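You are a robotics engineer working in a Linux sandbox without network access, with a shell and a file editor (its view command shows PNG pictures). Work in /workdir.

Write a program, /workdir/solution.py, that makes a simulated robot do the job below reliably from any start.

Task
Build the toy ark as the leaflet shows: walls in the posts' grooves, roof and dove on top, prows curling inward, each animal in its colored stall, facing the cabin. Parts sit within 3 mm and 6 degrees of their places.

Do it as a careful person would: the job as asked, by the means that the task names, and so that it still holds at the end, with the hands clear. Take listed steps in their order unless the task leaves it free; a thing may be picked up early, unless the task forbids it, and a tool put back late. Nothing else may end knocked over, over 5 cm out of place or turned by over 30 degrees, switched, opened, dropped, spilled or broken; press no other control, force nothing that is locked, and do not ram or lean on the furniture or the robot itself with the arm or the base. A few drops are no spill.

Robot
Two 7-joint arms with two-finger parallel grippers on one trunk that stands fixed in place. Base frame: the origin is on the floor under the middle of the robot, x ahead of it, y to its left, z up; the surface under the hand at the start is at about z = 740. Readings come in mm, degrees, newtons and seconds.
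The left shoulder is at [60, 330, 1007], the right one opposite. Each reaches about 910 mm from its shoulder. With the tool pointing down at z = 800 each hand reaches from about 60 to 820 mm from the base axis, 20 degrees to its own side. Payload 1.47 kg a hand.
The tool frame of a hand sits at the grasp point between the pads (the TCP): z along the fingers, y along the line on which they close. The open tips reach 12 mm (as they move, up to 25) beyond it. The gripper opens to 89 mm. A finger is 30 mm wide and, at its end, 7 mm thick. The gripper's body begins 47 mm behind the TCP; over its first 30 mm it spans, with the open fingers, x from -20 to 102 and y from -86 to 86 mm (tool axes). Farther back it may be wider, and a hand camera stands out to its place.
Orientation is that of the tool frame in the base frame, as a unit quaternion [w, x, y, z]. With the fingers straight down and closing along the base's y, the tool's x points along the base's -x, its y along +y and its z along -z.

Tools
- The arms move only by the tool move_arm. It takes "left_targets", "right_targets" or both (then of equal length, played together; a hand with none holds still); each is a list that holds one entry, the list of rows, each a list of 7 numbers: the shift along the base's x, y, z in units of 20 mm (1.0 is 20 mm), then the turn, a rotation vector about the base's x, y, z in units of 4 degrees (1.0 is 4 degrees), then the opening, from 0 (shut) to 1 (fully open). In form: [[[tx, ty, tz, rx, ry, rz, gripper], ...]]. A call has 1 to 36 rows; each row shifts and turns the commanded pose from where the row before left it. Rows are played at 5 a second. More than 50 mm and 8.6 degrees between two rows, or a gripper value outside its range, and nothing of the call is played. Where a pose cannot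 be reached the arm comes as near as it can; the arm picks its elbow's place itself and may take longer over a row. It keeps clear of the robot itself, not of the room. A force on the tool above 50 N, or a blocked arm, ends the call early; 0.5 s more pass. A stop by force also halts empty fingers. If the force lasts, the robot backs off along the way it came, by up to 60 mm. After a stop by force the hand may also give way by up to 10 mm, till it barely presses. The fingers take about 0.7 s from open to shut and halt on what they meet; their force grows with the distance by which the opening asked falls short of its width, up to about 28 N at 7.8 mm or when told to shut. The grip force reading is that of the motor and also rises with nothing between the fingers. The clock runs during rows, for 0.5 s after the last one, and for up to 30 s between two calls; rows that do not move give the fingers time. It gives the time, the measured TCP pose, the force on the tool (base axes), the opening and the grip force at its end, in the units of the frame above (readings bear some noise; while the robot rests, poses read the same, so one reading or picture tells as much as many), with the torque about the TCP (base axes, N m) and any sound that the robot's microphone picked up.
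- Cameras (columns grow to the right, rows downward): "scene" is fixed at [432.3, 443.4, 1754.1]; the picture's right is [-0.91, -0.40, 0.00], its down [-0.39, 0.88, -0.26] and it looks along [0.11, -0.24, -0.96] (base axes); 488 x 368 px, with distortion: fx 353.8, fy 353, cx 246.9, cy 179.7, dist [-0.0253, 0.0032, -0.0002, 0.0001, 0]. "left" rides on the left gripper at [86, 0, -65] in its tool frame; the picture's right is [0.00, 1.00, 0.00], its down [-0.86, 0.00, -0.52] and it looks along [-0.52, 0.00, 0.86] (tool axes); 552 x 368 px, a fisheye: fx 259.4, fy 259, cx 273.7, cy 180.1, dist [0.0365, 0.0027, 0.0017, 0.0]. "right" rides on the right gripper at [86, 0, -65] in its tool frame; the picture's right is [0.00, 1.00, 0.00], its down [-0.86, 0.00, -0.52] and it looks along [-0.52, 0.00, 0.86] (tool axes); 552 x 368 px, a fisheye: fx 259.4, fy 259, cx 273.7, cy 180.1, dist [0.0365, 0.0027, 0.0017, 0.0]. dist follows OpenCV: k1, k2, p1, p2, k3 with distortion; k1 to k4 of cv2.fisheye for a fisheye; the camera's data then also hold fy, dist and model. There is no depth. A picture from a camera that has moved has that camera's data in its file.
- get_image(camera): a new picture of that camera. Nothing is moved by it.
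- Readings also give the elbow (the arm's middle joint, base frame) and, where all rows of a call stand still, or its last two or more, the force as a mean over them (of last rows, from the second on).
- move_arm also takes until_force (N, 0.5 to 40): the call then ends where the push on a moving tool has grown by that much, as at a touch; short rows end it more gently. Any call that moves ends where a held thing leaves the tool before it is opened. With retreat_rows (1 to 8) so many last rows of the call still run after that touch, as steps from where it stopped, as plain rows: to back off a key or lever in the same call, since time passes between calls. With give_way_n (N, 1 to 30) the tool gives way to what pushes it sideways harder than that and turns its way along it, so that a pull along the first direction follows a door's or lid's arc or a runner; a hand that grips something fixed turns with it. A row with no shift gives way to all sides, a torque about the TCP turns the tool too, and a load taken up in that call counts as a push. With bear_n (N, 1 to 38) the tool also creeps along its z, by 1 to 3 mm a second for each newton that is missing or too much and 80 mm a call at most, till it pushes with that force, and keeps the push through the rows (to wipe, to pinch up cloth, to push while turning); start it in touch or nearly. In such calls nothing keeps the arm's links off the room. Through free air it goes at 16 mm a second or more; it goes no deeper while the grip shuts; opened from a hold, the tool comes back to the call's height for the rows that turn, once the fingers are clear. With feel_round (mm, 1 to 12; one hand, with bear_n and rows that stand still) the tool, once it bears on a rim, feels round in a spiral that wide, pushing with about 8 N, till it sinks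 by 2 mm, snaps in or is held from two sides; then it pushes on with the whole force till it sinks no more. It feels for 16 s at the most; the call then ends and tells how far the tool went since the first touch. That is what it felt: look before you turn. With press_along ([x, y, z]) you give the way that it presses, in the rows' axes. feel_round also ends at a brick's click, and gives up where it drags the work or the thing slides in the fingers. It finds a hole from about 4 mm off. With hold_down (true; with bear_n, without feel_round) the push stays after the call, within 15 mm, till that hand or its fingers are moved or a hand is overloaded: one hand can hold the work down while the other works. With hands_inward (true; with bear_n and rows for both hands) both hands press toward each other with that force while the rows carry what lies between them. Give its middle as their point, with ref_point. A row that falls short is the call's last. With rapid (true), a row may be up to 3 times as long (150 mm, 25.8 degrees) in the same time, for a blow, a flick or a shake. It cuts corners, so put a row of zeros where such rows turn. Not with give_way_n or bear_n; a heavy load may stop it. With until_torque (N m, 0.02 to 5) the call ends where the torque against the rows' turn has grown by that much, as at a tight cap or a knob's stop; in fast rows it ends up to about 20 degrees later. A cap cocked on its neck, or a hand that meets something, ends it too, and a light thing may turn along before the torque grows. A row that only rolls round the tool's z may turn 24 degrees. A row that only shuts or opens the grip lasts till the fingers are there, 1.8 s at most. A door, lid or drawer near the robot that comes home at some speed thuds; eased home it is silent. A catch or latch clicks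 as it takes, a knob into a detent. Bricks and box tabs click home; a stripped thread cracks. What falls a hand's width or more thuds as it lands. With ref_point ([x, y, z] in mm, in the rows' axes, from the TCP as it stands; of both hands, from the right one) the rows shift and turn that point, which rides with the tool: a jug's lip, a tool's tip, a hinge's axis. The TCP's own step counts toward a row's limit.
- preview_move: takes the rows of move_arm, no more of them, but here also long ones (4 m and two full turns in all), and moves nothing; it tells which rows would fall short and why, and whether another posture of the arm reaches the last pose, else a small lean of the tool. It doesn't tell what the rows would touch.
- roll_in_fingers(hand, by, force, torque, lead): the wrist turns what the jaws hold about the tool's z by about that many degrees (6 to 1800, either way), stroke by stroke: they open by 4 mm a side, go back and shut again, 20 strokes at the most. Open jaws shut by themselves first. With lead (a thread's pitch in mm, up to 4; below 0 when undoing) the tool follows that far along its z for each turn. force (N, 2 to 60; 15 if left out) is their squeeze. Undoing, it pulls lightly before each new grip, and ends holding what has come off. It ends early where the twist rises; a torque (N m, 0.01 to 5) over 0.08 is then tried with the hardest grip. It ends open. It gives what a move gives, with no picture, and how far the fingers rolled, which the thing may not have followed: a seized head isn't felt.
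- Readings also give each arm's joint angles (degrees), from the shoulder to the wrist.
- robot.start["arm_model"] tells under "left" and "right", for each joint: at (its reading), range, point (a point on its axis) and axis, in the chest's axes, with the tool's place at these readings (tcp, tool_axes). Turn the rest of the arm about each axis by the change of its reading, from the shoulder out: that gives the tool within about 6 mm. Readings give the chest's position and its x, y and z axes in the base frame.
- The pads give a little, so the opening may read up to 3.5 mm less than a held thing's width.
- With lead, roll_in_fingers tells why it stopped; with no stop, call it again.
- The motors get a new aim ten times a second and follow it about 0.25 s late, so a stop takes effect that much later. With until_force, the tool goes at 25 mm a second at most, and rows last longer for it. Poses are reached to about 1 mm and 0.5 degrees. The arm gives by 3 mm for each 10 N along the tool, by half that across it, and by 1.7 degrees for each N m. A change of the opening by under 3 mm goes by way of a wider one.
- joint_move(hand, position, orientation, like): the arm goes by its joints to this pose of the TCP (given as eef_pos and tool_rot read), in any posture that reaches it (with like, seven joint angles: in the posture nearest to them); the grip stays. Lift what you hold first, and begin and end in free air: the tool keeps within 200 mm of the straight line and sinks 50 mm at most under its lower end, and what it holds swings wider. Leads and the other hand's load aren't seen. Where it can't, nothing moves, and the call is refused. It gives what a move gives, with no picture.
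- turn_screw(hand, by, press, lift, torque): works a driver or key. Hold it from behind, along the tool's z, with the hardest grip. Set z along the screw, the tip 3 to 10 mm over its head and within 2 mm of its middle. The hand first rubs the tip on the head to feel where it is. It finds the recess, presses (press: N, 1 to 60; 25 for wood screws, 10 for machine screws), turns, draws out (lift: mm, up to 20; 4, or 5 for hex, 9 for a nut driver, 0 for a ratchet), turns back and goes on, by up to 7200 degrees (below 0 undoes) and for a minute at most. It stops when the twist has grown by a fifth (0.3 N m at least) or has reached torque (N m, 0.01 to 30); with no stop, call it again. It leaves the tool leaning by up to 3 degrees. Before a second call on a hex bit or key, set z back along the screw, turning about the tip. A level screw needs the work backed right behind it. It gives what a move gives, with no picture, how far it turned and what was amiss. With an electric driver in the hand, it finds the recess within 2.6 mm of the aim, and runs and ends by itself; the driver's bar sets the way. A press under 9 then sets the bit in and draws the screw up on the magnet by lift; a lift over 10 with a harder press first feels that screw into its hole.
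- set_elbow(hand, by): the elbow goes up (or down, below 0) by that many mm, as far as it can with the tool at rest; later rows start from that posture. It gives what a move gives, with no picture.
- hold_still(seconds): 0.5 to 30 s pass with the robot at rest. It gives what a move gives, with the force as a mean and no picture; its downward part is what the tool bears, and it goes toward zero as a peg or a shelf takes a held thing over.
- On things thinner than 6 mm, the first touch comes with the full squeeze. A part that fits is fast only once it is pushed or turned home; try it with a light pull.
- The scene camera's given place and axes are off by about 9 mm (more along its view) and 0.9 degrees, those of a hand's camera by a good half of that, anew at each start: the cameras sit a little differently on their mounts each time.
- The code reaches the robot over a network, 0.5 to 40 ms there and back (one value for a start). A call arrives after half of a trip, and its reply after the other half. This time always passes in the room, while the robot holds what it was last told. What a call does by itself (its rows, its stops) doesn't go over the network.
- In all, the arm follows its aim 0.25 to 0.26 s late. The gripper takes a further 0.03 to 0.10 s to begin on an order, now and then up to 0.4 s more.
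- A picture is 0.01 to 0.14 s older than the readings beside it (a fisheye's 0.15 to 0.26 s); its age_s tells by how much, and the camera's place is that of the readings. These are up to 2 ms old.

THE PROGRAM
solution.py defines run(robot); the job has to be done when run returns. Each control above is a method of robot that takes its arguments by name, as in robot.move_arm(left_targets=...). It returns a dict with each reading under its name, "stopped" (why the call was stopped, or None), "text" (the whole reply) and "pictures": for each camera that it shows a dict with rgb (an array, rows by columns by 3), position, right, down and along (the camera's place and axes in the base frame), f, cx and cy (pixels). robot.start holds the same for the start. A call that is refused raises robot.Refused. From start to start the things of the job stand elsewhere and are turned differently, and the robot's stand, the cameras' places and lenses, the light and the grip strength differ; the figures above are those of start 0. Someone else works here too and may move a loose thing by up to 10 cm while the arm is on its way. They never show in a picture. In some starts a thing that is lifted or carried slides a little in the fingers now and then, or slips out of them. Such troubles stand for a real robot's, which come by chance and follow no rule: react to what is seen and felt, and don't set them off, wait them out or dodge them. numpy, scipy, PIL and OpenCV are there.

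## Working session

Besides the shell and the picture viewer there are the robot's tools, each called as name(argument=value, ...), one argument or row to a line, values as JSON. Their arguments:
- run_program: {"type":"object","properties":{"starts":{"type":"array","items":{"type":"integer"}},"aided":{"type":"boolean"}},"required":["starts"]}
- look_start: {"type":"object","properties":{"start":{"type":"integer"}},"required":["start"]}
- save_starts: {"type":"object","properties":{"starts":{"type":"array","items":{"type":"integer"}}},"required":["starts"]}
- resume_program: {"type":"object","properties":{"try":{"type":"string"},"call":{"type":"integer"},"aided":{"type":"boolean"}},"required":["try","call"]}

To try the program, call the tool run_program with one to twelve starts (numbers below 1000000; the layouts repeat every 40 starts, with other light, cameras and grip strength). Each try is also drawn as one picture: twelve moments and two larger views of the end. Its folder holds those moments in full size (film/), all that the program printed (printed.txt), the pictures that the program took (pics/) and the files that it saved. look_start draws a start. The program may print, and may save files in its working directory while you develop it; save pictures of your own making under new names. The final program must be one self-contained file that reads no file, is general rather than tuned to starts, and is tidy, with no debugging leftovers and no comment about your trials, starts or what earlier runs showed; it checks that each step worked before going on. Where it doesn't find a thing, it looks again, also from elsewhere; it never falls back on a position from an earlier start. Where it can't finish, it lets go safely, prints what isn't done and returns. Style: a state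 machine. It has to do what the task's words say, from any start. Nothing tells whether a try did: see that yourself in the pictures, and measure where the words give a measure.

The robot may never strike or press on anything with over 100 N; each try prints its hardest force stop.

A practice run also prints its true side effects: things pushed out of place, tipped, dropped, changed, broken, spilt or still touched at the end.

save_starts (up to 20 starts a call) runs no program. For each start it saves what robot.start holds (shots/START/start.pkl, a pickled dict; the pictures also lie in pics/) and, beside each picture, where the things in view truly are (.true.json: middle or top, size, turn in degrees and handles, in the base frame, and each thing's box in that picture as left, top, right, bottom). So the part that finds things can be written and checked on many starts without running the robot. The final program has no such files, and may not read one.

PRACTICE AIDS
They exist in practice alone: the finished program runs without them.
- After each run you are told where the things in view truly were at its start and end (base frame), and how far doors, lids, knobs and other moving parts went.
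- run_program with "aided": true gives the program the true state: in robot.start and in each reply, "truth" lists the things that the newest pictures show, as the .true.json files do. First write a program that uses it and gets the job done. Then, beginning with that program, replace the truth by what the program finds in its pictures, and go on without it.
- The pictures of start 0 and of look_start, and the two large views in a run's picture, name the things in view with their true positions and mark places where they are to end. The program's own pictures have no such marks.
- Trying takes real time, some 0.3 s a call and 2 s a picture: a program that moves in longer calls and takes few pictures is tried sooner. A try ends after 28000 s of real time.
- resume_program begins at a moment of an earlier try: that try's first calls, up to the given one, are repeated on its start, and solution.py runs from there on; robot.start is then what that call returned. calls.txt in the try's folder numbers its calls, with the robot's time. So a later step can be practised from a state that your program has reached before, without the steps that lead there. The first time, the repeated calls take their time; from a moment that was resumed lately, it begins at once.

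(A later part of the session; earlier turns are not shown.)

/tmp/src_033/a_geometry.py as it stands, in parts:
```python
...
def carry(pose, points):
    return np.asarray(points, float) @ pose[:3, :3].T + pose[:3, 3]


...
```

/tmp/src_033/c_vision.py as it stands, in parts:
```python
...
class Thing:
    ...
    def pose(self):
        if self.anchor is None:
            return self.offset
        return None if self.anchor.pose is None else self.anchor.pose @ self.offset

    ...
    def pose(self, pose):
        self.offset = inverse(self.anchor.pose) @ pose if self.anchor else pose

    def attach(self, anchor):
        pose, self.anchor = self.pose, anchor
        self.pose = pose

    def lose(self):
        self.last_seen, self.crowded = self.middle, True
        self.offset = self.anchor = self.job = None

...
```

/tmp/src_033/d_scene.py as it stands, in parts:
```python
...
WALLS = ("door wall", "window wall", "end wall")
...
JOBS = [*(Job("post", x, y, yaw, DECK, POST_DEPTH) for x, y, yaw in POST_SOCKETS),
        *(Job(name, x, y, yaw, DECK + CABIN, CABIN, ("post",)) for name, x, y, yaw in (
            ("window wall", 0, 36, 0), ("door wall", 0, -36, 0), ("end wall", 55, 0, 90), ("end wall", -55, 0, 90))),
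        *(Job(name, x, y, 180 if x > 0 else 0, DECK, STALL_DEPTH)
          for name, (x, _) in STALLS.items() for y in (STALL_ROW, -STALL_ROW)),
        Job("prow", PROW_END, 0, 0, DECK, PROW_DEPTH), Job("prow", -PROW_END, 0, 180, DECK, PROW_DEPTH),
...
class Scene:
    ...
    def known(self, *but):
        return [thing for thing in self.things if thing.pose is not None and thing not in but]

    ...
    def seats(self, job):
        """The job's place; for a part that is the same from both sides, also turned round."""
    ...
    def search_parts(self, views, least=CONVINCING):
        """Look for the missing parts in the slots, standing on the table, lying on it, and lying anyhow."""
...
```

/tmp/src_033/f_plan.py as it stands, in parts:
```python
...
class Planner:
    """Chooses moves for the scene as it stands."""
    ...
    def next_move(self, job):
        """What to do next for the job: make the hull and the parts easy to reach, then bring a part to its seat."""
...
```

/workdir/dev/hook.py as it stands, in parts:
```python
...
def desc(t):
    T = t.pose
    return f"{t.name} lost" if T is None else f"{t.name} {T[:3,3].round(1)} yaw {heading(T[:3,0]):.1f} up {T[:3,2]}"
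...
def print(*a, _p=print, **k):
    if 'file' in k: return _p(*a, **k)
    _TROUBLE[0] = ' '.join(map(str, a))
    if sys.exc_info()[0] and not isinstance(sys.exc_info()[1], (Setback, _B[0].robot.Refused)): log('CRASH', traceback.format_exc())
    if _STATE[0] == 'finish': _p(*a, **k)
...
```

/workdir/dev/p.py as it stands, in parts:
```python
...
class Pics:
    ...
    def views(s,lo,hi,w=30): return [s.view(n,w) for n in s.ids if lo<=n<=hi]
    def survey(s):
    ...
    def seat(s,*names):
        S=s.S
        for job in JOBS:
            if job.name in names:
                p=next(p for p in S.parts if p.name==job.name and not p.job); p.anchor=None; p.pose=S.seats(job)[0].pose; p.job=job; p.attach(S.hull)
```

```bash
cd /workdir; cat src/b_models.py; cat dev/h.py
```

```text
# ------------------------------------------------------------------ the toy

TABLE, WOOD, BROWN, CREAM, RED, ORANGE, YELLOW, GREY, WHITE, GREEN, BLUE, BLACK = range(12)

DECK, CABIN, RIDGE = 54.0, 72.0, 50.0
STALL_DEPTH, POST_DEPTH, PROW_DEPTH, PLUG_DEPTH, PEG_DEPTH = 6.5, 14.0, 14.0, 8.0, 14.0
POST_SOCKETS = [(55, 36, 0), (-55, 36, 90), (-55, -36, 180), (55, -36, -90)]
STALLS = {"elephant": (96, GREY), "giraffe": (-96, YELLOW), "lion": (144, ORANGE), "sheep": (-144, WHITE)}
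STALL_ROW, PROW_END = 21.0, 182.0
RACK_SLOTS = [(-57, 62), (-19, 100), (19, 62), (57, 100)]
HOLDER_SLOTS = [(-58, 16), (0, 9.5), (58, 16)]
SLOT_FLOOR, SLOT_DEPTH = 6.0, 14.0


def decal(paint, thickness, outline):
    return Prism(paint, "y", -thickness / 2 - 0.05, thickness / 2 + 0.05, outline)


def hull_model(beam=(72, 71.5, 70.2, 68, 64.6, 58.9, 51, 40.1, 25.8, 7.7), stall=(41.2, 17.2), socket=(21, 15)):
    half = np.c_[[0, 30, 60, 80, 100, 120, 140, 160, 180, 200], beam]
    half = np.vstack([half[:0:-1] * [-1, 1], half])
    outline = np.vstack([half, half[::-1] * [1, -1]])
    floors = [(paint, STALL_DEPTH, oblong(x, y, *stall))
              for x, paint in STALLS.values() for y in (-STALL_ROW, STALL_ROW)]
    floors += [(BROWN, POST_DEPTH, oblong(x, y, socket[0], socket[0])) for x, y, _ in POST_SOCKETS]
    floors += [(BROWN, PROW_DEPTH, oblong(x, 0, socket[1], socket[1])) for x in (-PROW_END, PROW_END)]
    flare = (0, 8, (0.83, 0.68)), (8, 20, (0.9, 0.83)), (20, 38, (0.96, 0.94))
    prisms = [Prism(WOOD, "z", low, high, outline * scale) for low, high, scale in flare]
    prisms += [Prism(WOOD, "z", 38, DECK, outline, [hole for _, _, hole in floors])]
    prisms += [Prism(paint, "z", 38, DECK - depth, hole) for paint, depth, hole in floors]
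    model = Model("hull", prisms, 5)
    model.edges = model.edges[model.edges[:, 0, 2] > DECK - STALL_DEPTH - 0.1]
    upward = model.skin[:, 1, 2] > 0.5
    model.skin, model.skin_paints = model.skin[upward], model.skin_paints[upward]
    return model


def post_model(groove=7.2, depth=5, foot=14):
    g, d = groove / 2, depth - 10
    notched = [(10, 10), (-10, 10), (-10, g), (d, g), (d, -g), (-10, -g), (-10, -10),
               (-g, -10), (-g, d), (g, d), (g, -10), (10, -10)]
    return Model("post", [block(BROWN, (-10, 10), (-10, 10), (0, foot)), Prism(BROWN, "z", foot, 86, notched)], 3,
                 (30, -30))


def wall_model(name, long, paint, pictures):
    prisms = [block(CREAM, (-long / 2, long / 2), (-3, 3), (0, 71))]
    return Model(name, prisms + [decal(paint, 6, outline) for outline in pictures], 4, ())


def animal_model(name, outline, spots=()):
    prisms = [block(GREEN, (-20, 20), (-8, 8), (0, 8)), Prism(STALLS[name][1], "y", -7, 7, outline)]
    return Model(name, prisms + [decal(BROWN, 14, spot) for spot in spots], 2.5)


def roof_model(ridge=138, long=138, eave=(52, 10, 13), shoulder=35, plug=(44, 31), hole=8.5):
    wide, under, over = eave
    section = [(-wide, under), (wide, under), (wide, over), (8, shoulder), (-8, shoulder), (-wide, over)]
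    return Model("roof", [Prism(RED, "x", -long / 2, long / 2, section),
                          Prism(BROWN, "z", shoulder, 50, oblong(0, 0, ridge, 16), [oblong(0, 0, hole, hole)]),
                          block(WOOD, (-plug[0], plug[0]), (-plug[1], plug[1]), (0, under))], 4, ())


def stand_model(name, long, wide, slots, boards=()):
    plate = Prism(WOOD, "z", 0, SLOT_FLOOR + SLOT_DEPTH, oblong(0, 0, long, wide), [oblong(*slot) for slot in slots])
    return Model(name, [plate] + [Prism(CREAM, "z", SLOT_FLOOR, 77, oblong(*board)) for board in boards], 5)


def leaflet_model():
    """The leaning sheet; the bare table before it is part of what it is known by."""
    model = Model("leaflet", [Prism(WHITE, "y", -208, 208, [(0, 0), (4, 0), (142, 268), (138, 268)])], 8)
    sheet = model.skin[(model.skin[:, 1, 0] < 0) & (model.skin[:, 0, 2] < 70)]
    apron = np.array([[(x, y, 0), Z] for x in (-8, -20) for y in range(-200, 201, 20)] +
                     [[(x, y, 0), Z] for x in (2, 10, 18) for y in (-235, -220, 220, 235)])
    model.skin, model.skin_paints = np.vstack([sheet, apron]), np.repeat([WHITE, TABLE], [len(sheet), len(apron)])
    return model


GIRAFFE = [(-17, 8), (-11.5, 8), (-10.2, 27), (0, 27), (2, 8), (7.2, 8), (8, 36), (13, 65), (21, 63.5), (22, 67.5),
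           (14.5, 74), (13.5, 80), (11, 80), (10.3, 74), (7.3, 72), (-1.3, 43), (-14.5, 39), (-17.5, 35)]
LION = [(-19, 8), (-13.4, 8), (-12, 17.5), (1, 17.5), (1.5, 8), (8.4, 8), (9, 20), (14.2, 23), (16, 27), (21, 29),
        (21.3, 33.5), (18.3, 38), (14.2, 43), (5.7, 44.5), (0, 40), (-1.5, 33), (-17.2, 32), (-19.7, 27)]
ELEPHANT = [(-19.7, 8), (-11, 8), (-10.5, 18), (-3, 18), (-2.5, 8), (6.3, 8), (6.5, 28), (12, 30), (14.7, 27),
            (16.7, 14), (20.7, 14.5), (22, 30), (20, 42.5), (13, 48), (-1, 45), (-12, 45.5), (-18, 40), (-20.3, 32)]
SHEEP = [(-14, 8), (-9, 8), (-8.7, 16), (2.7, 16), (3, 8), (8, 8), (8.7, 18), (11.4, 24), (18.5, 24.5), (21.4, 29),
         (17.4, 36.5), (10.4, 38), (7, 35), (-3.6, 36.5), (-13.6, 34.5), (-18.7, 28.5), (-17, 20), (-14, 18)]
DOVE = [(-4, 22), (5, 22), (11, 27), (13, 33), (18, 35), (14, 36.5), (10, 40), (5, 38.5), (3, 35), (-1, 46),
        (-10, 50), (-8, 34.5), (-19.5, 35.5), (-16.5, 27.5)]
PROW = [(-7, 0), (7, 0), (7, 16), (8.3, 28), (13.6, 43.5), (14.4, 58), (9.6, 66.5), (1, 68.7), (-5.6, 64.5),
        (-6, 57), (0, 54.5), (1, 45), (-4.2, 29), (-7, 16)]
DOOR = [(-14, 1), (14, 1), *circle(0, 39, 14)[:7]]

MODELS = {model.name: model for model in (
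    hull_model(), leaflet_model(), post_model(), roof_model(),
    wall_model("door wall", 98, GREEN, [DOOR]),
    wall_model("window wall", 98, BLUE, [circle(-20, 48, 9), circle(20, 48, 9)]),
    wall_model("end wall", 60, BLUE, [circle(0, 48, 9)]),
    animal_model("giraffe", GIRAFFE), animal_model("lion", LION, [circle(7.5, 32.5, 9)]),
    animal_model("elephant", ELEPHANT), animal_model("sheep", SHEEP),
    Model("dove", [Prism(WHITE, "y", -6, 6, DOVE), Prism(BROWN, "z", 0, 22, circle(0, 0, 3.7))], 2.5),
    Model("prow", [Prism(BROWN, "y", -7, 7, PROW)], 2.5),
    stand_model("rack", 125, 143, [(0, y, long, 7.5) for y, long in RACK_SLOTS]),
    stand_model("full rack", 125, 143, [], [(0, y, long - 2, 6) for y, long in RACK_SLOTS]),
    stand_model("holder", 160, 40, [(x, 0, wide, wide) for x, wide in HOLDER_SLOTS]))}


# ------------------------------------------------------------------ the hand

FULL_OPENING = 89.0
NOMINAL_MOUNT = shift(86, 0, -65)
NOMINAL_MOUNT[:3, :3] = np.array([[0, 1, 0], [-0.8558, 0, -0.5174], [-0.5174, 0, 0.8558]]).T


def fingertip(width):
    """How far the fingertips stand beyond the TCP at this opening."""
    return float(np.interp(width, [0, 13, 27, 45, 67, 89], [24.4, 25.1, 25.1, 23.6, 19.6, 12.4]))


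@lru_cache(None)
def hand_solid(width, with_camera=True):
    """Fingers, linkage, body and wrist in the tool frame."""
    pad, tip = width / 2, fingertip(width)
    elbow_y, elbow_z = np.interp(width, [13, 44, 89], [60, 73, 86]), np.interp(width, [13, 44, 89], [-37, -44, -60])
    prisms = [block(BLACK, (-28, 37), (-56, 56), (-100, -45)), block(BLACK, (-46, 46), (-56, 56), (-290, -100))]
    link = np.array([(pad + 3, tip - 40), (pad + 18, tip - 40), (elbow_y, elbow_z),
                     (elbow_y, -85), (12, -85), (12, -47)])
    for side in (-1, 1):
        prisms += [block(BLACK, (-15.5, 15.5), sorted(side * np.array([pad, pad + 7.5])), (tip - 42, tip)),
                   block(BLACK, (-10, 10), sorted(side * np.array([pad + 7.5, pad + 13])), (tip - 42, tip - 9)),
                   Prism(BLACK, "x", -16, 16, link * [side, 1])]
    if with_camera:
        prisms += [block(BLACK, (-61, -28), (-22, 22), (-124, -80)), block(BLACK, (70, 116), (-23, 23), (-102, -53)),
                   block(BLACK, (36, 75), (-14, 14), (-130, -80))]
    return Solid(prisms)

import sys,pickle,time,json,glob,os
import numpy as np
np.set_printoptions(precision=2, suppress=True, linewidth=170)
for f in sorted(glob.glob('/workdir/src/*.py')): exec(compile(open(f).read(),f,'exec'))
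class Cam(Camera):
    def __init__(s,c=None): s.mount=NOMINAL_MOUNT@nudge(np.array(c if c is not None else [0.]*6))
CAL={35:{'left':[-4.22,-1.88,-0.59,-0.05,0.17,0.68],'right':[-3.77,-6.02,-3.12,-0.25,0.21,0.01]},26:{'left':[1.56,-0.22,-12.15,0.21,0.44,0.06],'right':[2.02,0.88,14.48,-0.25,-0.23,-0.17]}}
def TT(p,R):
    T=shift(p); T[:3,:3]=R; return T
def loadviews(run,cams=None):
    V=[]
    for side in('left','right'):
        fn=f'/workdir/runs/{run}/{side}.pkl'
        if not os.path.exists(fn): continue
        cam=cams[side] if cams else Cam()
        for e in pickle.load(open(fn,'rb')):
            v=View(e['pic'],TT(e['p'],e['R']),e['w'],cam); v.tag=e['tag']; v.side=side; v.e=e; V.append(v)
    return V
def save(fn,rgb): cv2.imwrite(fn,np.ascontiguousarray(rgb[...,::-1]))
def hcat(ims):
    h=max(i.shape[0] for i in ims); return np.hstack([np.pad(i,((0,h-i.shape[0]),(0,3),(0,0))) for i in ims])
def tile(ims,cols):
    rows=[hcat(ims[i:i+cols]) for i in range(0,len(ims),cols)]; w=max(r.shape[1] for r in rows)
    return np.vstack([np.pad(r,((0,3),(0,w-r.shape[1]),(0,0))) for r in rows])
def overlay(v,things,s=2,crop=None,size=None,gam=.8,others=None):
    x0,y0,x1,y1=0,0,*v.size
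    if crop is not None:
        uv=v.project(carry(crop.pose,crop.model.cloud)); c=(uv.min(0)+uv.max(0))/2; r=(uv.max(0)-uv.min(0)).max()/2+8
        x0,y0=np.maximum(c-r,0).astype(int); x1,y1=np.minimum(c+r,v.size).astype(int)
        if x1-x0<5 or y1-y0<5: return np.zeros((10,10,3),'u1')
        s=size/(2*r)
    im=cv2.resize((255*(v.rgb[y0:y1,x0:x1]/255.)**gam).astype('u1'),None,fx=s,fy=s,interpolation=cv2.INTER_CUBIC)
    for t in things:
        if t.pose is None: continue
        P=carry(t.pose,t.model.edges[:,0]); ok=v.shows(P,[x for x in (others or things) if x.pose is not None],.6)
        for u in (v.project(P[ok])+.5-[x0,y0])*s-.5: cv2.circle(im,tuple((u*16).astype(int)),10 if s<3 else 18,(255,0,255),-1,cv2.LINE_AA,4)
    return im
def mountvec(c):
    D=inverse(NOMINAL_MOUNT)@c.mount; return np.r_[D[:3,3],Rotation.from_matrix(D[:3,:3]).as_rotvec(degrees=True)]
NAMES={'ark hull':'hull','grooved post':'post','ark roof':'roof','curled prow':'prow'}
def truth_thing(t):
    n=NAMES.get(t['name'],t['name'].replace('wooden ',''))
    if n not in MODELS: return None
    th=Thing(n); m=th.model.middle
    th.pose=flat(*t['centre'],t['yaw'])@shift(-m)
    if t['tilt']<3: th.pose[2,3]=t['foot_top_z'][0]
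    th.tilt=t['tilt']; return th
def truth_of(start): return [x for x in map(truth_thing,json.load(open(f'/workdir/shots/{start%40}/pics/000_scene.true.json'))['things']) if x]
def desc(t):
    T=t.pose; return f"{t.name} {T[:3,3]} yaw {heading(T[:3,0]):.1f} up {T[:3,2]}"
def runcams(st):
    c,H=pickle.load(open('/workdir/dev/cal.pkl','rb'))[st]; return {k:Cam(v) for k,v in c.items()},H
def rays_of(v,uv):
    m=(np.asarray(uv,float)-v.centre)/v.focal; d=length(m)+1e-9; t=d.copy()
    for _ in range(8): t=d/np.polyval(v.lens,t*t)
    return np.c_[m*(np.sin(t)/d)[:,None],np.cos(t)]@v.pose[:3,:3].T
RUNS={35:['006_start35','010_start35'],26:['006_start26','010_start26'],**{s:[f'012_start{s}'] for s in (0,1,3,7,11,22,30,32)}}

def learn(V):
    P=np.array([(x,y,740.) for x in range(470,800,6) for y in range(-330,330,6)])
    for c in {id(v.camera):v.camera for v in V}.values():
        c.learn_colours(np.vstack([v.colours(v.project(P[v.shows(P,[])&(length(P-v.eye)<450)])[None])[0] for v in V if v.camera is c and v.tag in('survey','hull')]))
COLS=np.array([(150,220,150),(220,180,120),(120,60,30),(250,240,200),(255,0,0),(255,140,0),(230,230,0),(120,120,170),(255,255,255),(0,130,0),(0,80,255)])
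def labels(v):
    E=v.camera.evidence[:,v.codes].astype('f4'); return (COLS[E.argmax(0)]*E.max(0).clip(0,1)[...,None]).astype('u1')

def fit_shape(build,p0,cases,spread,pspread,spans=(6,4,3,2,1.5,1.5,1.5),noise=.4):
    """cases: list of (thing, views, others); build(p)->Model"""
    p=np.array(p0,float); n=len(p); drift=np.zeros(n+6*len(cases)); sp=np.r_[spread,np.tile(pspread,len(cases))]
    for span in spans:
        M=build(p); D=[]
        for k in range(n):
            for eps in (1e-3,-1e-3,1e-4):
                q=p.copy(); q[k]+=eps; M2=build(q)
                if M2.edges.shape==M.edges.shape: break
            D.append((M2.edges[:,0]-M.edges[:,0])/eps if M2.edges.shape==M.edges.shape else 0*M.edges[:,0])
        D=np.array(D); J=[];O=[];tot=0
        for c,(t,views,others) in enumerate(cases):
            t.model=M
            for v in views:
                m,idx,cnt=match_edges(v,t,others,span); tot+=cnt
                j=np.zeros((len(m),len(drift)))
                j[:,:n]=np.einsum('kij,ij->ik',D[:,idx]@t.pose[:3,:3].T,m[:,3:6])*m[:,7:]
                j[:,n+6*c:n+6*c+6]=levers(m,shift(t.pose[:3,3])); J.append(j); O.append(m[:,6]*m[:,7])
        J=np.vstack(J);O=np.concatenate(O)
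        step=solve(J,O,sp,drift,noise*span); I=np.eye(len(sp)); drift+=step; p+=step[:n]
        for c,(t,_,_) in enumerate(cases):
            f=shift(t.pose[:3,3]); t.pose=f@nudge(step[n+6*c:n+6*c+6])@inverse(f)@t.pose
    M=build(p)
    for t,_,_ in cases: t.model=M
    return p,np.sqrt(np.diag(np.linalg.inv(I)))[:n],(np.abs(O-J@step)<.7).sum()/tot
def rectify(v,o,a,b,ra,rb,res=.2,step=10,gam=.8):
    A,B=np.meshgrid(np.arange(ra[0],ra[1],res),np.arange(rb[1],rb[0],-res))
    im=v.colours(v.project(np.asarray(o,float)+A[...,None]*a+B[...,None]*b)).clip(0,255); im=(255*(im/255.)**gam).astype('u1')
    for x in range(int(np.ceil(ra[0]/step))*step,int(ra[1]),step):
        c=int((x-ra[0])/res); im[::4,c]=(0,255,255); cv2.putText(im,str(x),(c+1,10),0,.33,(255,0,255),1)
    for y in range(int(np.ceil(rb[0]/step))*step,int(rb[1]),step):
        c=min(int((rb[1]-y)/res),len(im)-1); im[c,::4]=(0,255,255); cv2.putText(im,str(y),(1,c-1),0,.33,(255,0,255),1)
    return im
class FakeRobot:
    def __init__(s,st): s.start=pickle.load(open(f'/workdir/shots/{st%40}/start.pkl','rb'))
def load_scene(st):
    th,c=pickle.load(open(f'/workdir/dev/scene{st}.pkl','rb')); cams={k:Cam(v) for k,v in c.items()}
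    V=sum([loadviews(r,cams) for r in RUNS[st]],[]); learn(V); S=Scene()
    for n,p in th: [t for t in S.missing() if t.name==n][0].pose=p
    S.rack.model=MODELS['rack']; S.table=S.hull.pose[2,3]
    if os.path.exists(f'/workdir/dev/top{st}.pkl'): S.tabletop=pickle.load(open(f'/workdir/dev/top{st}.pkl','rb'))
    return S,V
```

```bash
cd /workdir; cat > /tmp/l112.py <<'E'
exec(open('/workdir/dev/p.py').read())
P=Pics('033_start112'); P.survey(); S=P.S
P.seat('post',*WALLS,'elephant','giraffe')
for t in S.known(): print(desc(t))
lions=[p for p in S.parts if p.name=='lion']
job=[j for j in JOBS if j.name=='lion']
for j in job: print(S.seats(j)[0].pose[:3,3])
j=max(job,key=lambda j:S.seats(j)[0].pose[0,3]); p=lions[0]; p.pose=S.seats(j)[0].pose; p.job=j; p.attach(S.hull)
L=lions[1]; poses=[]
for lo,hi in ((479,498),(514,529),(545,561),(577,592),(608,623)):
    V=P.views(lo,hi,0); L.lose(); L.last_seen=np.array([740,-130,800.])
    S.search_parts(V,1.0); print(lo,[v.call for v in V],L.pose is not None and desc(L)); poses.append(L.pose)
    if L.pose is not None:
        m=Planner(S,P.b.arms).next_move([x for x in job if x is not j][0])
        if m: 
            T=L.pose@m.grasp.tool; print('  move',m.thing.name,m.pull,m.cost,T[:3,3],T[:3,2],T[:3,0], 'mc',carry(L.pose,L.model.mass_centre))
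pickle.dump(poses,open('/tmp/l112.pkl','wb'))
E
time python /tmp/l112.py
```

```text
hull [690.52  41.35 741.39] yaw -87.2 up [-0. -0.  1.]
leaflet [843.41 124.58 741.39] yaw -6.7 up [0. 0. 1.]
full rack [675.73 364.09 741.39] yaw 0.0 up [-0. -0.  1.]
holder [ 545.1  -294.63  741.39] yaw 180.0 up [0. 0. 1.]
post [729.14 -11.86 781.38] yaw -87.2 up [-0. -0.  1.]
post [723.81  98.02 781.42] yaw 2.8 up [-0. -0.  1.]
post [651.89  94.53 781.41] yaw 92.8 up [-0. -0.  1.]
post [657.22 -15.34 781.36] yaw -177.2 up [-0. -0.  1.]
door wall [654.55  39.59 795.38] yaw -87.2 up [-0. -0.  1.]
window wall [726.47  43.07 795.4 ] yaw -87.2 up [-0. -0.  1.]
end wall [693.18 -13.6  795.37] yaw 2.8 up [-0. -0.  1.]
end wall [687.85  96.27 795.41] yaw 2.8 up [-0. -0.  1.]
elephant [716.14 -53.54 788.86] yaw 92.8 up [-0. -0.  1.]
elephant [674.19 -55.57 788.85] yaw 92.8 up [-0. -0.  1.]
giraffe [706.84 138.24 788.93] yaw -87.2 up [-0. -0.  1.]
giraffe [664.89 136.2  788.92] yaw -87.2 up [-0. -0.  1.]
lion [ 770.88 -206.26  741.39] yaw -104.7 up [-0. -0.  1.]
lion [499.61 102.86 741.39] yaw -54.3 up [-0.  0.  1.]
sheep [774.17 420.57 741.39] yaw 145.8 up [-0. -0.  1.]
sheep [ 558.56 -347.04  741.39] yaw 44.4 up [0. 0. 1.]
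prow [ 602.94 -295.21  747.31] yaw -89.9 up [-0.    0.01  1.  ]
prow [ 486.83 -295.3   747.28] yaw -90.2 up [-0.01  0.01  1.  ]
roof [ 516.82 -154.38  741.39] yaw 71.6 up [-0.  0.  1.]
dove [ 631.5  -219.2   741.39] yaw 112.5 up [-0.  0.  1.]
[ 718.46 -101.48  788.84]
[ 676.51 -103.51  788.83]
479 [479, 488, 498] lion [ 784.89 -149.87  777.72] yaw 71.9 up [ 0.15  0.46 -0.88]
  move lion [ -2.69 -68.67   0.  ] 1.9333333333333333 [ 791.17 -153.94  803.07] [ 0.33  0.09 -0.94] [-0.91 -0.24 -0.34] mc [ 787.69 -141.33  761.8 ]
514 [514, 519, 524, 529] lion [ 785.6  -147.73  776.05] yaw 72.2 up [ 0.16  0.49 -0.86]
  move lion [  1.4  -71.46   0.  ] 1.3333333333333333 [ 795.09 -141.88  807.38] [ 0.33  0.09 -0.94] [-0.91 -0.24 -0.34] mc [ 788.6  -138.54  760.54]
545 [545, 550, 555, 561] lion [ 786.39 -145.98  777.72] yaw 72.6 up [ 0.14  0.46 -0.88]
  move lion [ 15.91 -67.6    0.  ] 1.3333333333333333 [ 795.89 -139.96  808.82] [ 0.33  0.09 -0.94] [-0.91 -0.24 -0.34] mc [ 789.09 -137.4   761.8 ]
577 [577, 582, 587, 592] lion [ 786.43 -146.02  777.72] yaw 72.7 up [ 0.14  0.46 -0.88]
  move lion [ 15.9  -67.56   0.  ] 1.3333333333333333 [ 795.92 -140.    808.82] [ 0.33  0.09 -0.94] [-0.91 -0.24 -0.34] mc [ 789.1  -137.44  761.8 ]
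608 [608, 613, 618, 623] lion [ 787.02 -145.84  777.72] yaw 73.9 up [ 0.13  0.46 -0.88]
  move lion [ 10.48 -67.79   0.  ] 1.3333333333333333 [ 796.42 -139.75  808.82] [ 0.33  0.09 -0.94] [-0.91 -0.24 -0.34] mc [ 789.52 -137.21  761.8 ]
real	1m43.203s
user	1m42.556s
sys	0m0.280s
```

```bash
cd /workdir; cat > /tmp/ends.py <<'E'
import sys,glob,cv2,numpy as np
ims=[]
for d in sorted(glob.glob(f'/workdir/runs/{sys.argv[1]}_start*'))[int(sys.argv[2]):int(sys.argv[3])]:
    fs=sorted((int(f.split('/')[-1].split('_')[0]),f) for f in glob.glob(d+'/pics/*.png'))
    row=[]
    for k in (-7,-5,-3,-1):
        im=cv2.imread(fs[k][1])[:290,96:456]; cv2.putText(im,d.split('start')[1],(4,14),0,.5,(0,255,255),1); row.append(im)
    ims.append(np.hstack(row))
cv2.imwrite('/workdir/view/b.png',np.vstack(ims))
E
python /tmp/ends.py 033 1 5
```

```text
(no output)
```

View /workdir/view/b.png

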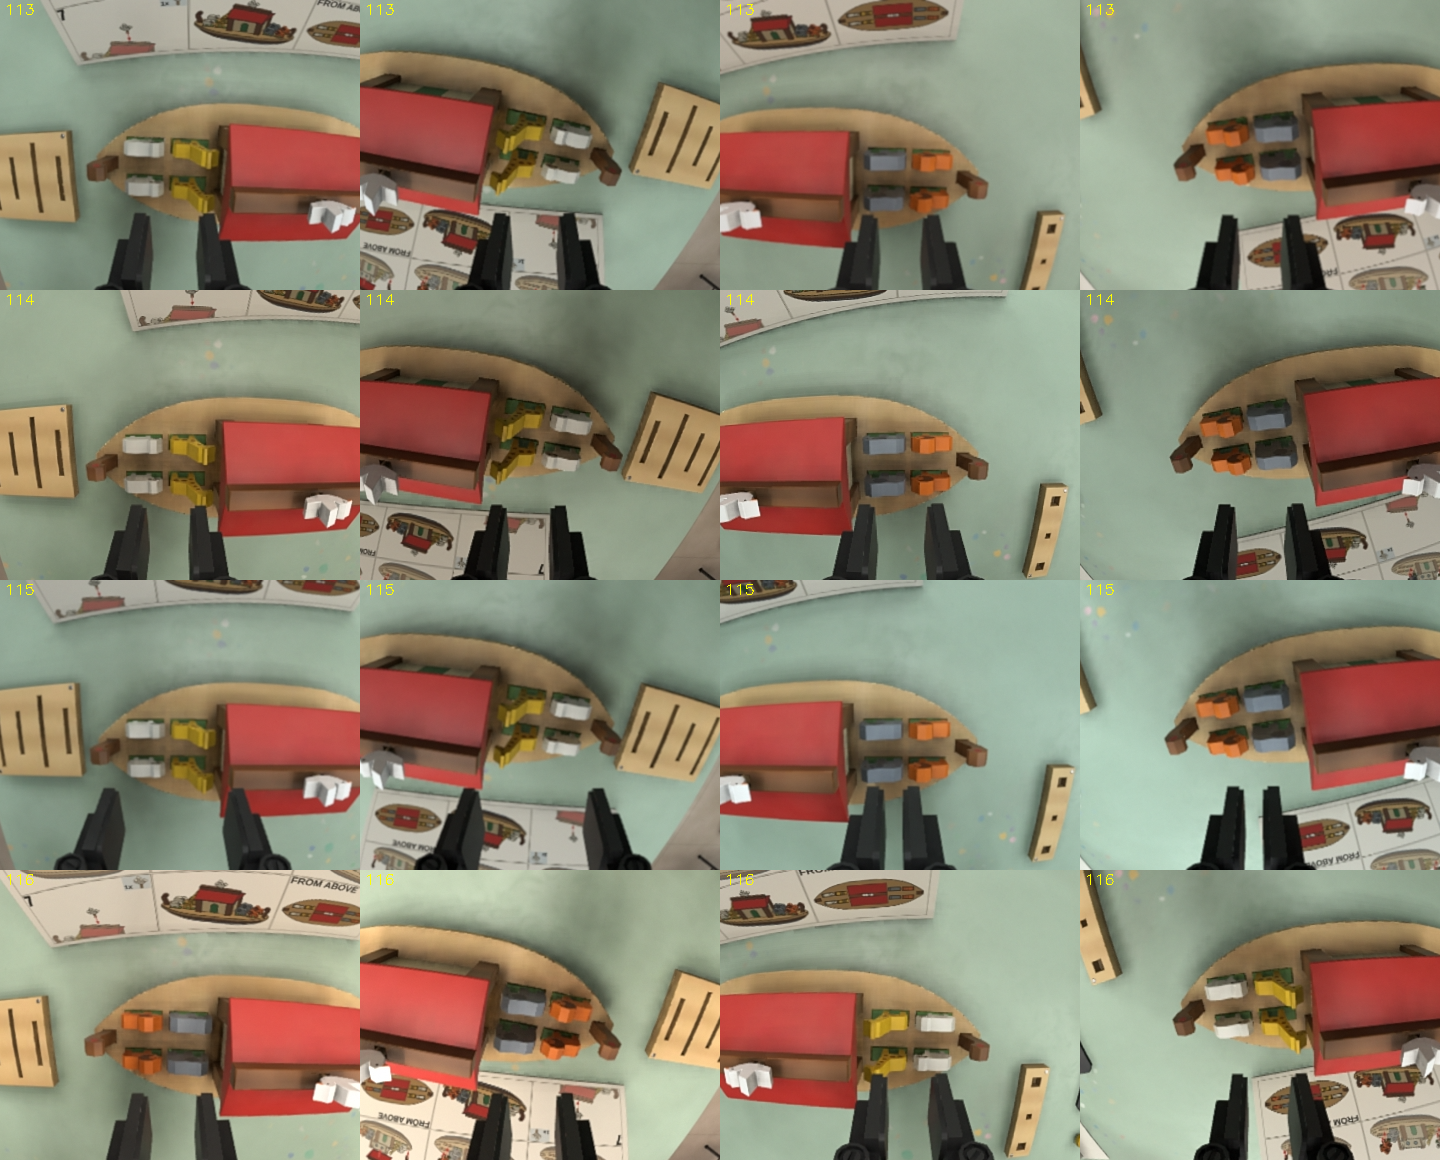

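```bash
cd /workdir; python /tmp/ends.py 033 5 9; cp view/b.png view/c.png; python /tmp/ends.py 033 9 12; cat dev/hook.py; cat /tmp/cfg3.py; echo ----; cat /tmp/cfg4.py
```

```text
# ================================================================== dev hook
import os, pickle, time, sys, traceback
np.set_printoptions(precision=2, suppress=True, linewidth=200)
_LOG = open('log.txt', 'w', buffering=1)
_CLOCK = [0, 0]
def log(*a): print(f'[{_CLOCK[1]} {_CLOCK[0]:.0f}]', *a, file=_LOG)
def desc(t):
    T = t.pose
    return f"{t.name} lost" if T is None else f"{t.name} {T[:3,3].round(1)} yaw {heading(T[:3,0]):.1f} up {T[:3,2]}"
def dpose(A, B):
    D = inverse(A) @ B; return np.r_[D[:3, 3], twist(np.eye(4), D)]
NAMES = {'ark hull': 'hull', 'grooved post': 'post', 'ark roof': 'roof', 'curled prow': 'prow'}
def truedev(t):
    c = [x for x in _B[0].robot.truth or [] if NAMES.get(x['name'], x['name'].replace('wooden ', '')) == t.name]
    if not c or t.pose is None: return ''
    x = min(c, key=lambda x: length(x['centre'] - t.middle)); d = x['centre'] - t.middle
    return f"TRUE {d.round(1)} yaw {(x['yaw']-heading(t.pose[:3,0])+180)%360-180:.0f} tilt {x['tilt']}" if length(d) < 120 else ''
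class Spy:
    def __init__(s, r): s.r = r; s.start = r.start; s.Refused = r.Refused; s.truth = None
    def __getattr__(s, n):
        f = getattr(s.r, n)
        def g(**k):
            try: o = f(**k)
            except s.Refused as e: log('REFUSED', n, e); raise
            _CLOCK[1] += 1; _CLOCK[0] = o.get('clock', _CLOCK[0])
            if n == 'get_image': s.truth = o.get('truth')
            if o.get('stopped') and not k.get('until_force'): log('STOP', n, o['stopped'])
            t = o.get('text', '')
            for line in t.splitlines():
                if any(w in line for w in ('sound', 'reach', 'short', 'left the', 'slip')): log('TEXT', n, line[:200])
            return o
        return g
_note = Arm.note
def note(self, reply): _note(self, reply); self.force = np.array(reply[self.side + '_force'])
Arm.note = note
_look = Arm.look
def look(self):
    v = _look(self); v.call = _CLOCK[1]; v.side = self.side; v.width = self.width
    pickle.dump(dict(rgb=cv2.imencode('.png', v.rgb)[1], f=v.focal, c=v.centre, lens=v.lens, tool=v.tool, w=self.width, side=self.side, state=_STATE[0], truth=self.robot.truth, snap=snapshot(_B[0])), open(f'v{v.call:04d}.pkl', 'wb'))
    return v
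Arm.look = look
_STATE, _B = [''], [None]
def _ref(b, x): return None if x is None else ('arm', b.arms.index(x)) if isinstance(x, Arm) else ('thing', b.scene.things.index(x))
def setev(c, e):
    c.evidence = e; cl = (np.indices((64, 64, 64)).reshape(3, -1) * 4 + 1.5 > 248).any(0); c.burnt_out = (e[TABLE].astype('f4') * (e[WHITE].astype('f4') + e[TABLE]) * cl).clip(0, 1)
def _place(b, p): return p and (p.offset, _ref(b, p.anchor), p.depth, p.cost)
def snapshot(b):
    S, m = b.scene, b.move
    return dict(things=[(t.offset, _ref(b, t.anchor), t.job and JOBS.index(t.job), t.play, t.last_seen, t.model.name) for t in S.things], table=S.table,
                arms=[(a.aim, a.opening, a.camera.mount, a.pose, a.width) for a in b.arms], move=m and (m.cost, _ref(b, m.thing), _ref(b, m.arm), tuple(m.grasp), _place(b, m.place), m.pull),
                origin=_place(b, b.origin), moves={JOBS.index(j): n for j, n in b.moves.items()}, sought=[_ref(b, t) for t in b.sought],
                plain={k: v for k, v in vars(b).items() if isinstance(v, (int, float, str))})
def restore(b, s):
    S = b.scene
    get = lambda r: None if r is None else (b.arms if r[0] == 'arm' else S.things)[r[1]]
    place = lambda p: p and Place(p[0], get(p[1]), p[2], p[3])
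    for t, (o, a, j, play, last, mn) in zip(S.things, s['things']):
        t.offset, t.anchor, t.job, t.play, t.last_seen, t.model = o, get(a), None if j is None else JOBS[j], play, last, MODELS[mn]
    S.table = s['table']
    for a, (aim, op, mount, pose, w) in zip(b.arms, s['arms']): a.aim, a.opening, a.camera.mount, a.pose, a.width = aim, op, mount, pose, w; a.joints = a.joints if hasattr(a.robot, 'truth') else np.array(a.reaches([aim]) or a.posture(aim, 0)[0][0])
    m = s['move']; b.move = m and Move(m[0], get(m[1]), get(m[2]), Grasp(*m[3]), place(m[4]), m[5]); b.origin = place(s['origin'])
    b.moves = Counter({JOBS[j]: n for j, n in s['moves'].items()}); b.sought = [get(r) for r in s['sought']]; vars(b).update(s['plain'])
_step = Builder.step
def step(self, state):
    name = _STATE[0] = state.__name__; t = time.process_time(); m = self.move
    pickle.dump((name, snapshot(self)), open(f's{_CLOCK[1]:04d}_{name}.pkl', 'wb'))
    if name == 'approach':
        lean = lambda P: round(np.degrees(np.arccos(-(P @ m.grasp.tool)[2, 2].clip(-1, 1))))
        log('=====', m.arm.side, desc(m.thing), f'cost {m.cost:.1f} lean {lean(m.thing.pose)}', 'PULL' if m.place is None else f'{lean(m.place.pose)} -> {m.place.pose[:3,3].round(0)} {"STOP" if m.place.cost else ""} {"" if m.grasp.square else "ROUGH"} up {m.place.pose[2,:3].round(1)}', 'tool', m.grasp.tool[:3, 3].round(0))
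    elif name not in ('choose', 'pick', 'transport', 'align', 'insert', 'press', 'release', 'replan'): log('state', name)
    if name in ('release', 'centre'):
        log('  seated at', dpose(m.place.pose, m.thing.pose), 'F', m.arm.force)
    nxt = _step(self, state)
    if nxt == self.recover: log('SETBACK in', name, _TROUBLE[0])
    if name in ('survey', 'search') or not os.path.exists('static.pkl'):
        pickle.dump(dict(ev=[a.camera.evidence for a in self.arms], top=self.scene.tabletop, bare=self.scene.bare, start={k: v for k, v in self.robot.start.items() if k != 'pictures'}), open('static.pkl', 'wb'))
        log(name, f'cpu {time.process_time()-t:.0f}', 'missing', [x.name for x in self.scene.missing()])
    if name == 'survey':
        for x in self.scene.known(): log('   ', desc(x), f'{getattr(x,"merit",0):.2f}')
        log([dpose(NOMINAL_MOUNT, a.camera.mount) for a in self.arms])
    if name == 'pick' and m.thing.anchor: log('  picked w', m.arm.width, 'of', round(m.grasp.width, 1), 'dev', dpose(m.grasp.tool, inverse(m.thing.offset)))
    if DEV.get('until') and DEV['until'](self, nxt): return None
    return nxt
Builder.step = step
_TROUBLE = ['']
def print(*a, _p=print, **k):
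    if 'file' in k: return _p(*a, **k)
    _TROUBLE[0] = ' '.join(map(str, a))
    if sys.exc_info()[0] and not isinstance(sys.exc_info()[1], (Setback, _B[0].robot.Refused)): log('CRASH', traceback.format_exc())
    if _STATE[0] == 'finish': _p(*a, **k)
_judge, _confirm = Scene.judge, Scene.confirm
def judge(self, *a, **k):
    r = _judge(self, *a, **k); self.lastmerit = r[0]; return r
def confirm(self, thing, views, *a, **k):
    p = thing.pose; self.lastmerit = -9; r = _confirm(self, thing, views, *a, **k)
    log('  confirm', _STATE[0], thing.name, r, f'{self.lastmerit:.2f}', dpose(p, thing.pose), truedev(thing)); return r
Scene.judge, Scene.confirm = judge, confirm
_slippage = slippage
def slippage(part, view):
    r = _slippage(part, view); log('  slippage', r, truedev(part)); return r
def _traced(name):
    f = getattr(Arm, name)
    def g(self, *a, **k):
        r = f(self, *a, **k); b = _B[0]
        if _STATE[0] in ('insert', 'press') and (name == 'rub' or r or len(a) > 1 and a[1] in (1.5, 2, 3)):
            m = b.move; log('     ', name, a[0] if name == 'rub' else r, dpose(shift(m.place.depth * Z) @ m.place.pose, m.thing.pose), self.force)
        return r
    setattr(Arm, name, g)
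_traced('rub'); _traced('glide')
def truetilt(t): return f"{truedev(t)} mine tilt {np.degrees(np.arccos(t.pose[2,2].clip(-1,1))):.0f}" if t.pose is not None else ''
_fit = fit_in_hand
def fit_in_hand(part, views, width, square):
    old = part.offset; t = time.process_time(); new = part.offset = _fit(part, views, width, square)
    log('  measured', dpose(old, new), 'vs injected', dpose(_TRUE[0], new) if _TRUE[0] is not None else '', truetilt(part), f'cpu {time.process_time()-t:.1f}'); return new
_examine, _adopt = Scene.examine, Scene.adopt
def examine(self, part, views):
    p = part.pose; _examine(self, part, views)
    if part.pose is None or not np.allclose(p, part.pose): log('  EXAMINE', desc(part), truetilt(part))
def adopt(self, rated, least):
    miss = self.missing(); r = _adopt(self, rated, least)
    if _STATE[0] == 'search':
        for t in miss:
            if t.pose is not None: log('  FOUND', desc(t), f'{max(m for m, x in rated if x.pose is t.pose):.2f}', t.play == ADRIFT, truetilt(t))
    return r
Scene.examine, Scene.adopt = examine, adopt
_TRUE, _DONE, _RNG = [None], set(), np.random.default_rng(int(time.time()) + os.getpid())
_pick, _transport, _open = Builder.pick, Builder.transport, Scene.open_jobs
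def pick(self):
    m = self.move; _TRUE[0] = None
    if m.thing.name in DEV.get('slide', ()) and m.thing not in _DONE and m.grasp.square and not m.place.cost:
        P = Planner(self.scene, self.arms); pad = shift(0, 0, fingertip(m.grasp.width) - 10)
        for _ in range(40):
            tool = shift(_RNG.uniform(2, 14) * Z) @ m.thing.pose @ m.grasp.tool @ pad @ turn(Y, _RNG.uniform(-25, 25) * _RNG.choice([.2, 1])) @ inverse(pad)
            g = m.grasp._replace(tool=inverse(m.thing.pose) @ tool); q = pinch(m.thing.model, g.tool @ pad, True)
            if q and P.fits(m.arm, m.thing, Place(m.thing.pose), g):
                _DONE.add(m.thing); self.move = m._replace(grasp=g); m.arm.glide(shift(HOVER * Z) @ tool); nxt = _pick(self); self.move = m
                _TRUE[0] = m.thing.offset; m.thing.offset = inverse(m.grasp.tool); log('  INJECT slide', dpose(m.thing.offset, _TRUE[0])); return nxt
    return _pick(self)
def transport(self):
    m = self.move
    if m.thing.name in DEV.get('drop', ()) and m.thing not in _DONE and not m.place.cost:
        _DONE.add(m.thing); a = m.arm; end = m.place.pose @ inverse(m.thing.offset); t = _RNG.uniform(*DEV.get('along', (0, 1)))
        goal = shift((end - a.aim)[:3, 3] * t * [1, 1, 0]) @ a.aim; goal[2, 3] = self.scene.top() + 35 + length(carry(m.thing.offset, m.thing.model.corners)).max()
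        goal = a.within_reach(goal @ turn(X, _RNG.choice([-1, 1]) * _RNG.uniform(5, 20)) @ turn(Y, _RNG.uniform(-10, 10)))
        a.glide(a.aloft(a.aim, goal[2, 3])); a.glide(goal); a.grip(60); a.grip(0); log('  INJECT drop at', m.thing.middle.round(), t); raise Setback('dev drop')
    return _transport(self)
Builder.pick, Builder.transport = pick, transport
Scene.open_jobs = lambda s: [j for j in _open(s) if j.name in DEV.get('only', STOCK)]
def run(robot):
    log('ENV', _ENV); spy = Spy(robot); state = 'survey'; DEV.update(DEV.get('starts', {}).get(int(os.getcwd().split('start')[-1]), {}))
    if DEV.get('resume'):
        folder, call = DEV['resume']; folder = '/workdir/runs/' + folder
        st = pickle.load(open(folder + '/static.pkl', 'rb')); spy.start = {**st['start'], **{k: v for k, v in robot.start.items() if k.startswith(('left_', 'right_'))}}
    b = _B[0] = Builder(spy)
    if DEV.get('resume'):
        fn = max((f for f in os.listdir(folder) if f.startswith(f's{call:04d}_{DEV.get("state","")}')), key=lambda f: os.path.getmtime(folder + '/' + f))
        state, snap = pickle.load(open(folder + '/' + fn, 'rb')); restore(b, snap); _CLOCK[1] = call
        for a, e in zip(b.arms, st['ev']): setev(a.camera, e)
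        b.scene.tabletop, b.scene.bare = st['top'], st['bare']
    state = getattr(b, state)
    try:
        if DEV.get('first'): DEV['first'](b)
        while state: state = b.step(state)
        if DEV.get('last'): DEV['last'](b)
    except Exception:
        log(traceback.format_exc()); raise
    log('END', [j.name for j in b.scene.open_jobs()], f'cpu {time.process_time():.0f}', 'MB', __import__('resource').getrusage(0).ru_maxrss // 1000, 'setbacks', b.setbacks)
_next_move = Planner.next_move
def next_move(self, job):
    if DEV.get('force'):
        m = self.slide([p for p in self.scene.loose() if p.slides == 0])
        if m: log('  FORCED slide', m.thing.name, m.thing.middle.round(), 'pull', m.pull.round() if m.pull is not None else None); return m
    return _next_move(self, job)
Planner.next_move = next_move
_wipe = Arm.wipe
def wipe(self, path, push):
    p = self.pose[:3, 3].copy(); _wipe(self, path, push)
    if len(path) > 15: log('  WIPE', (self.pose[:3, 3] - p).round(1), 'F', self.force, self.stopped)
Arm.wipe = wipe
_road = Planner.low_road
def low_road(self, arm, part, goal, *then):
    t = time.process_time(); r = _road(self, arm, part, goal, *then)
    low = [carry(p @ part.offset, part.model.corners)[:, 2].min() - self.scene.table for p in r]
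    log('  ROAD', _STATE[0], part.name, len(r), f'max {max(low):.0f} mean {np.mean(low):.0f}' if r else 'FALLBACK', f'cpu {time.process_time()-t:.1f}'); return r
Planner.low_road = low_road
_note2 = Arm.note
def note2(self, reply): _note2(self, reply); self.J = np.array(reply[self.side + '_joint angles'])
Arm.note = note2
_skim = Arm.skim
def skim(self, road, goal):
    t = _CLOCK[0]; _skim(self, road, goal); log('  SKIM', f'{_CLOCK[0]-t:.0f}s', 'err', dpose(self.aim, self.pose).round(1), 'J', self.J.round(), 'dJ', (self.J - self.posture(self.aim, 0)[0][0]).round())
Arm.skim = skim
DEV['until']=lambda b,n: _CLOCK[0]>2300
----
DEV['until']=lambda b,n: _CLOCK[0]>1500
_W=('post','door wall','window wall','end wall')
DEV['starts']={1:dict(only=_W,drop=('end wall',),along=(.1,.8)),
 13:dict(only=_W,drop=('door wall','window wall'),along=(.1,.8)),
 20:dict(only=_W+('roof',),drop=('door wall','roof'),along=(0,.7)),
 16:dict(only=_W+('roof',),drop=('window wall','roof'),along=(.2,.9))}
```

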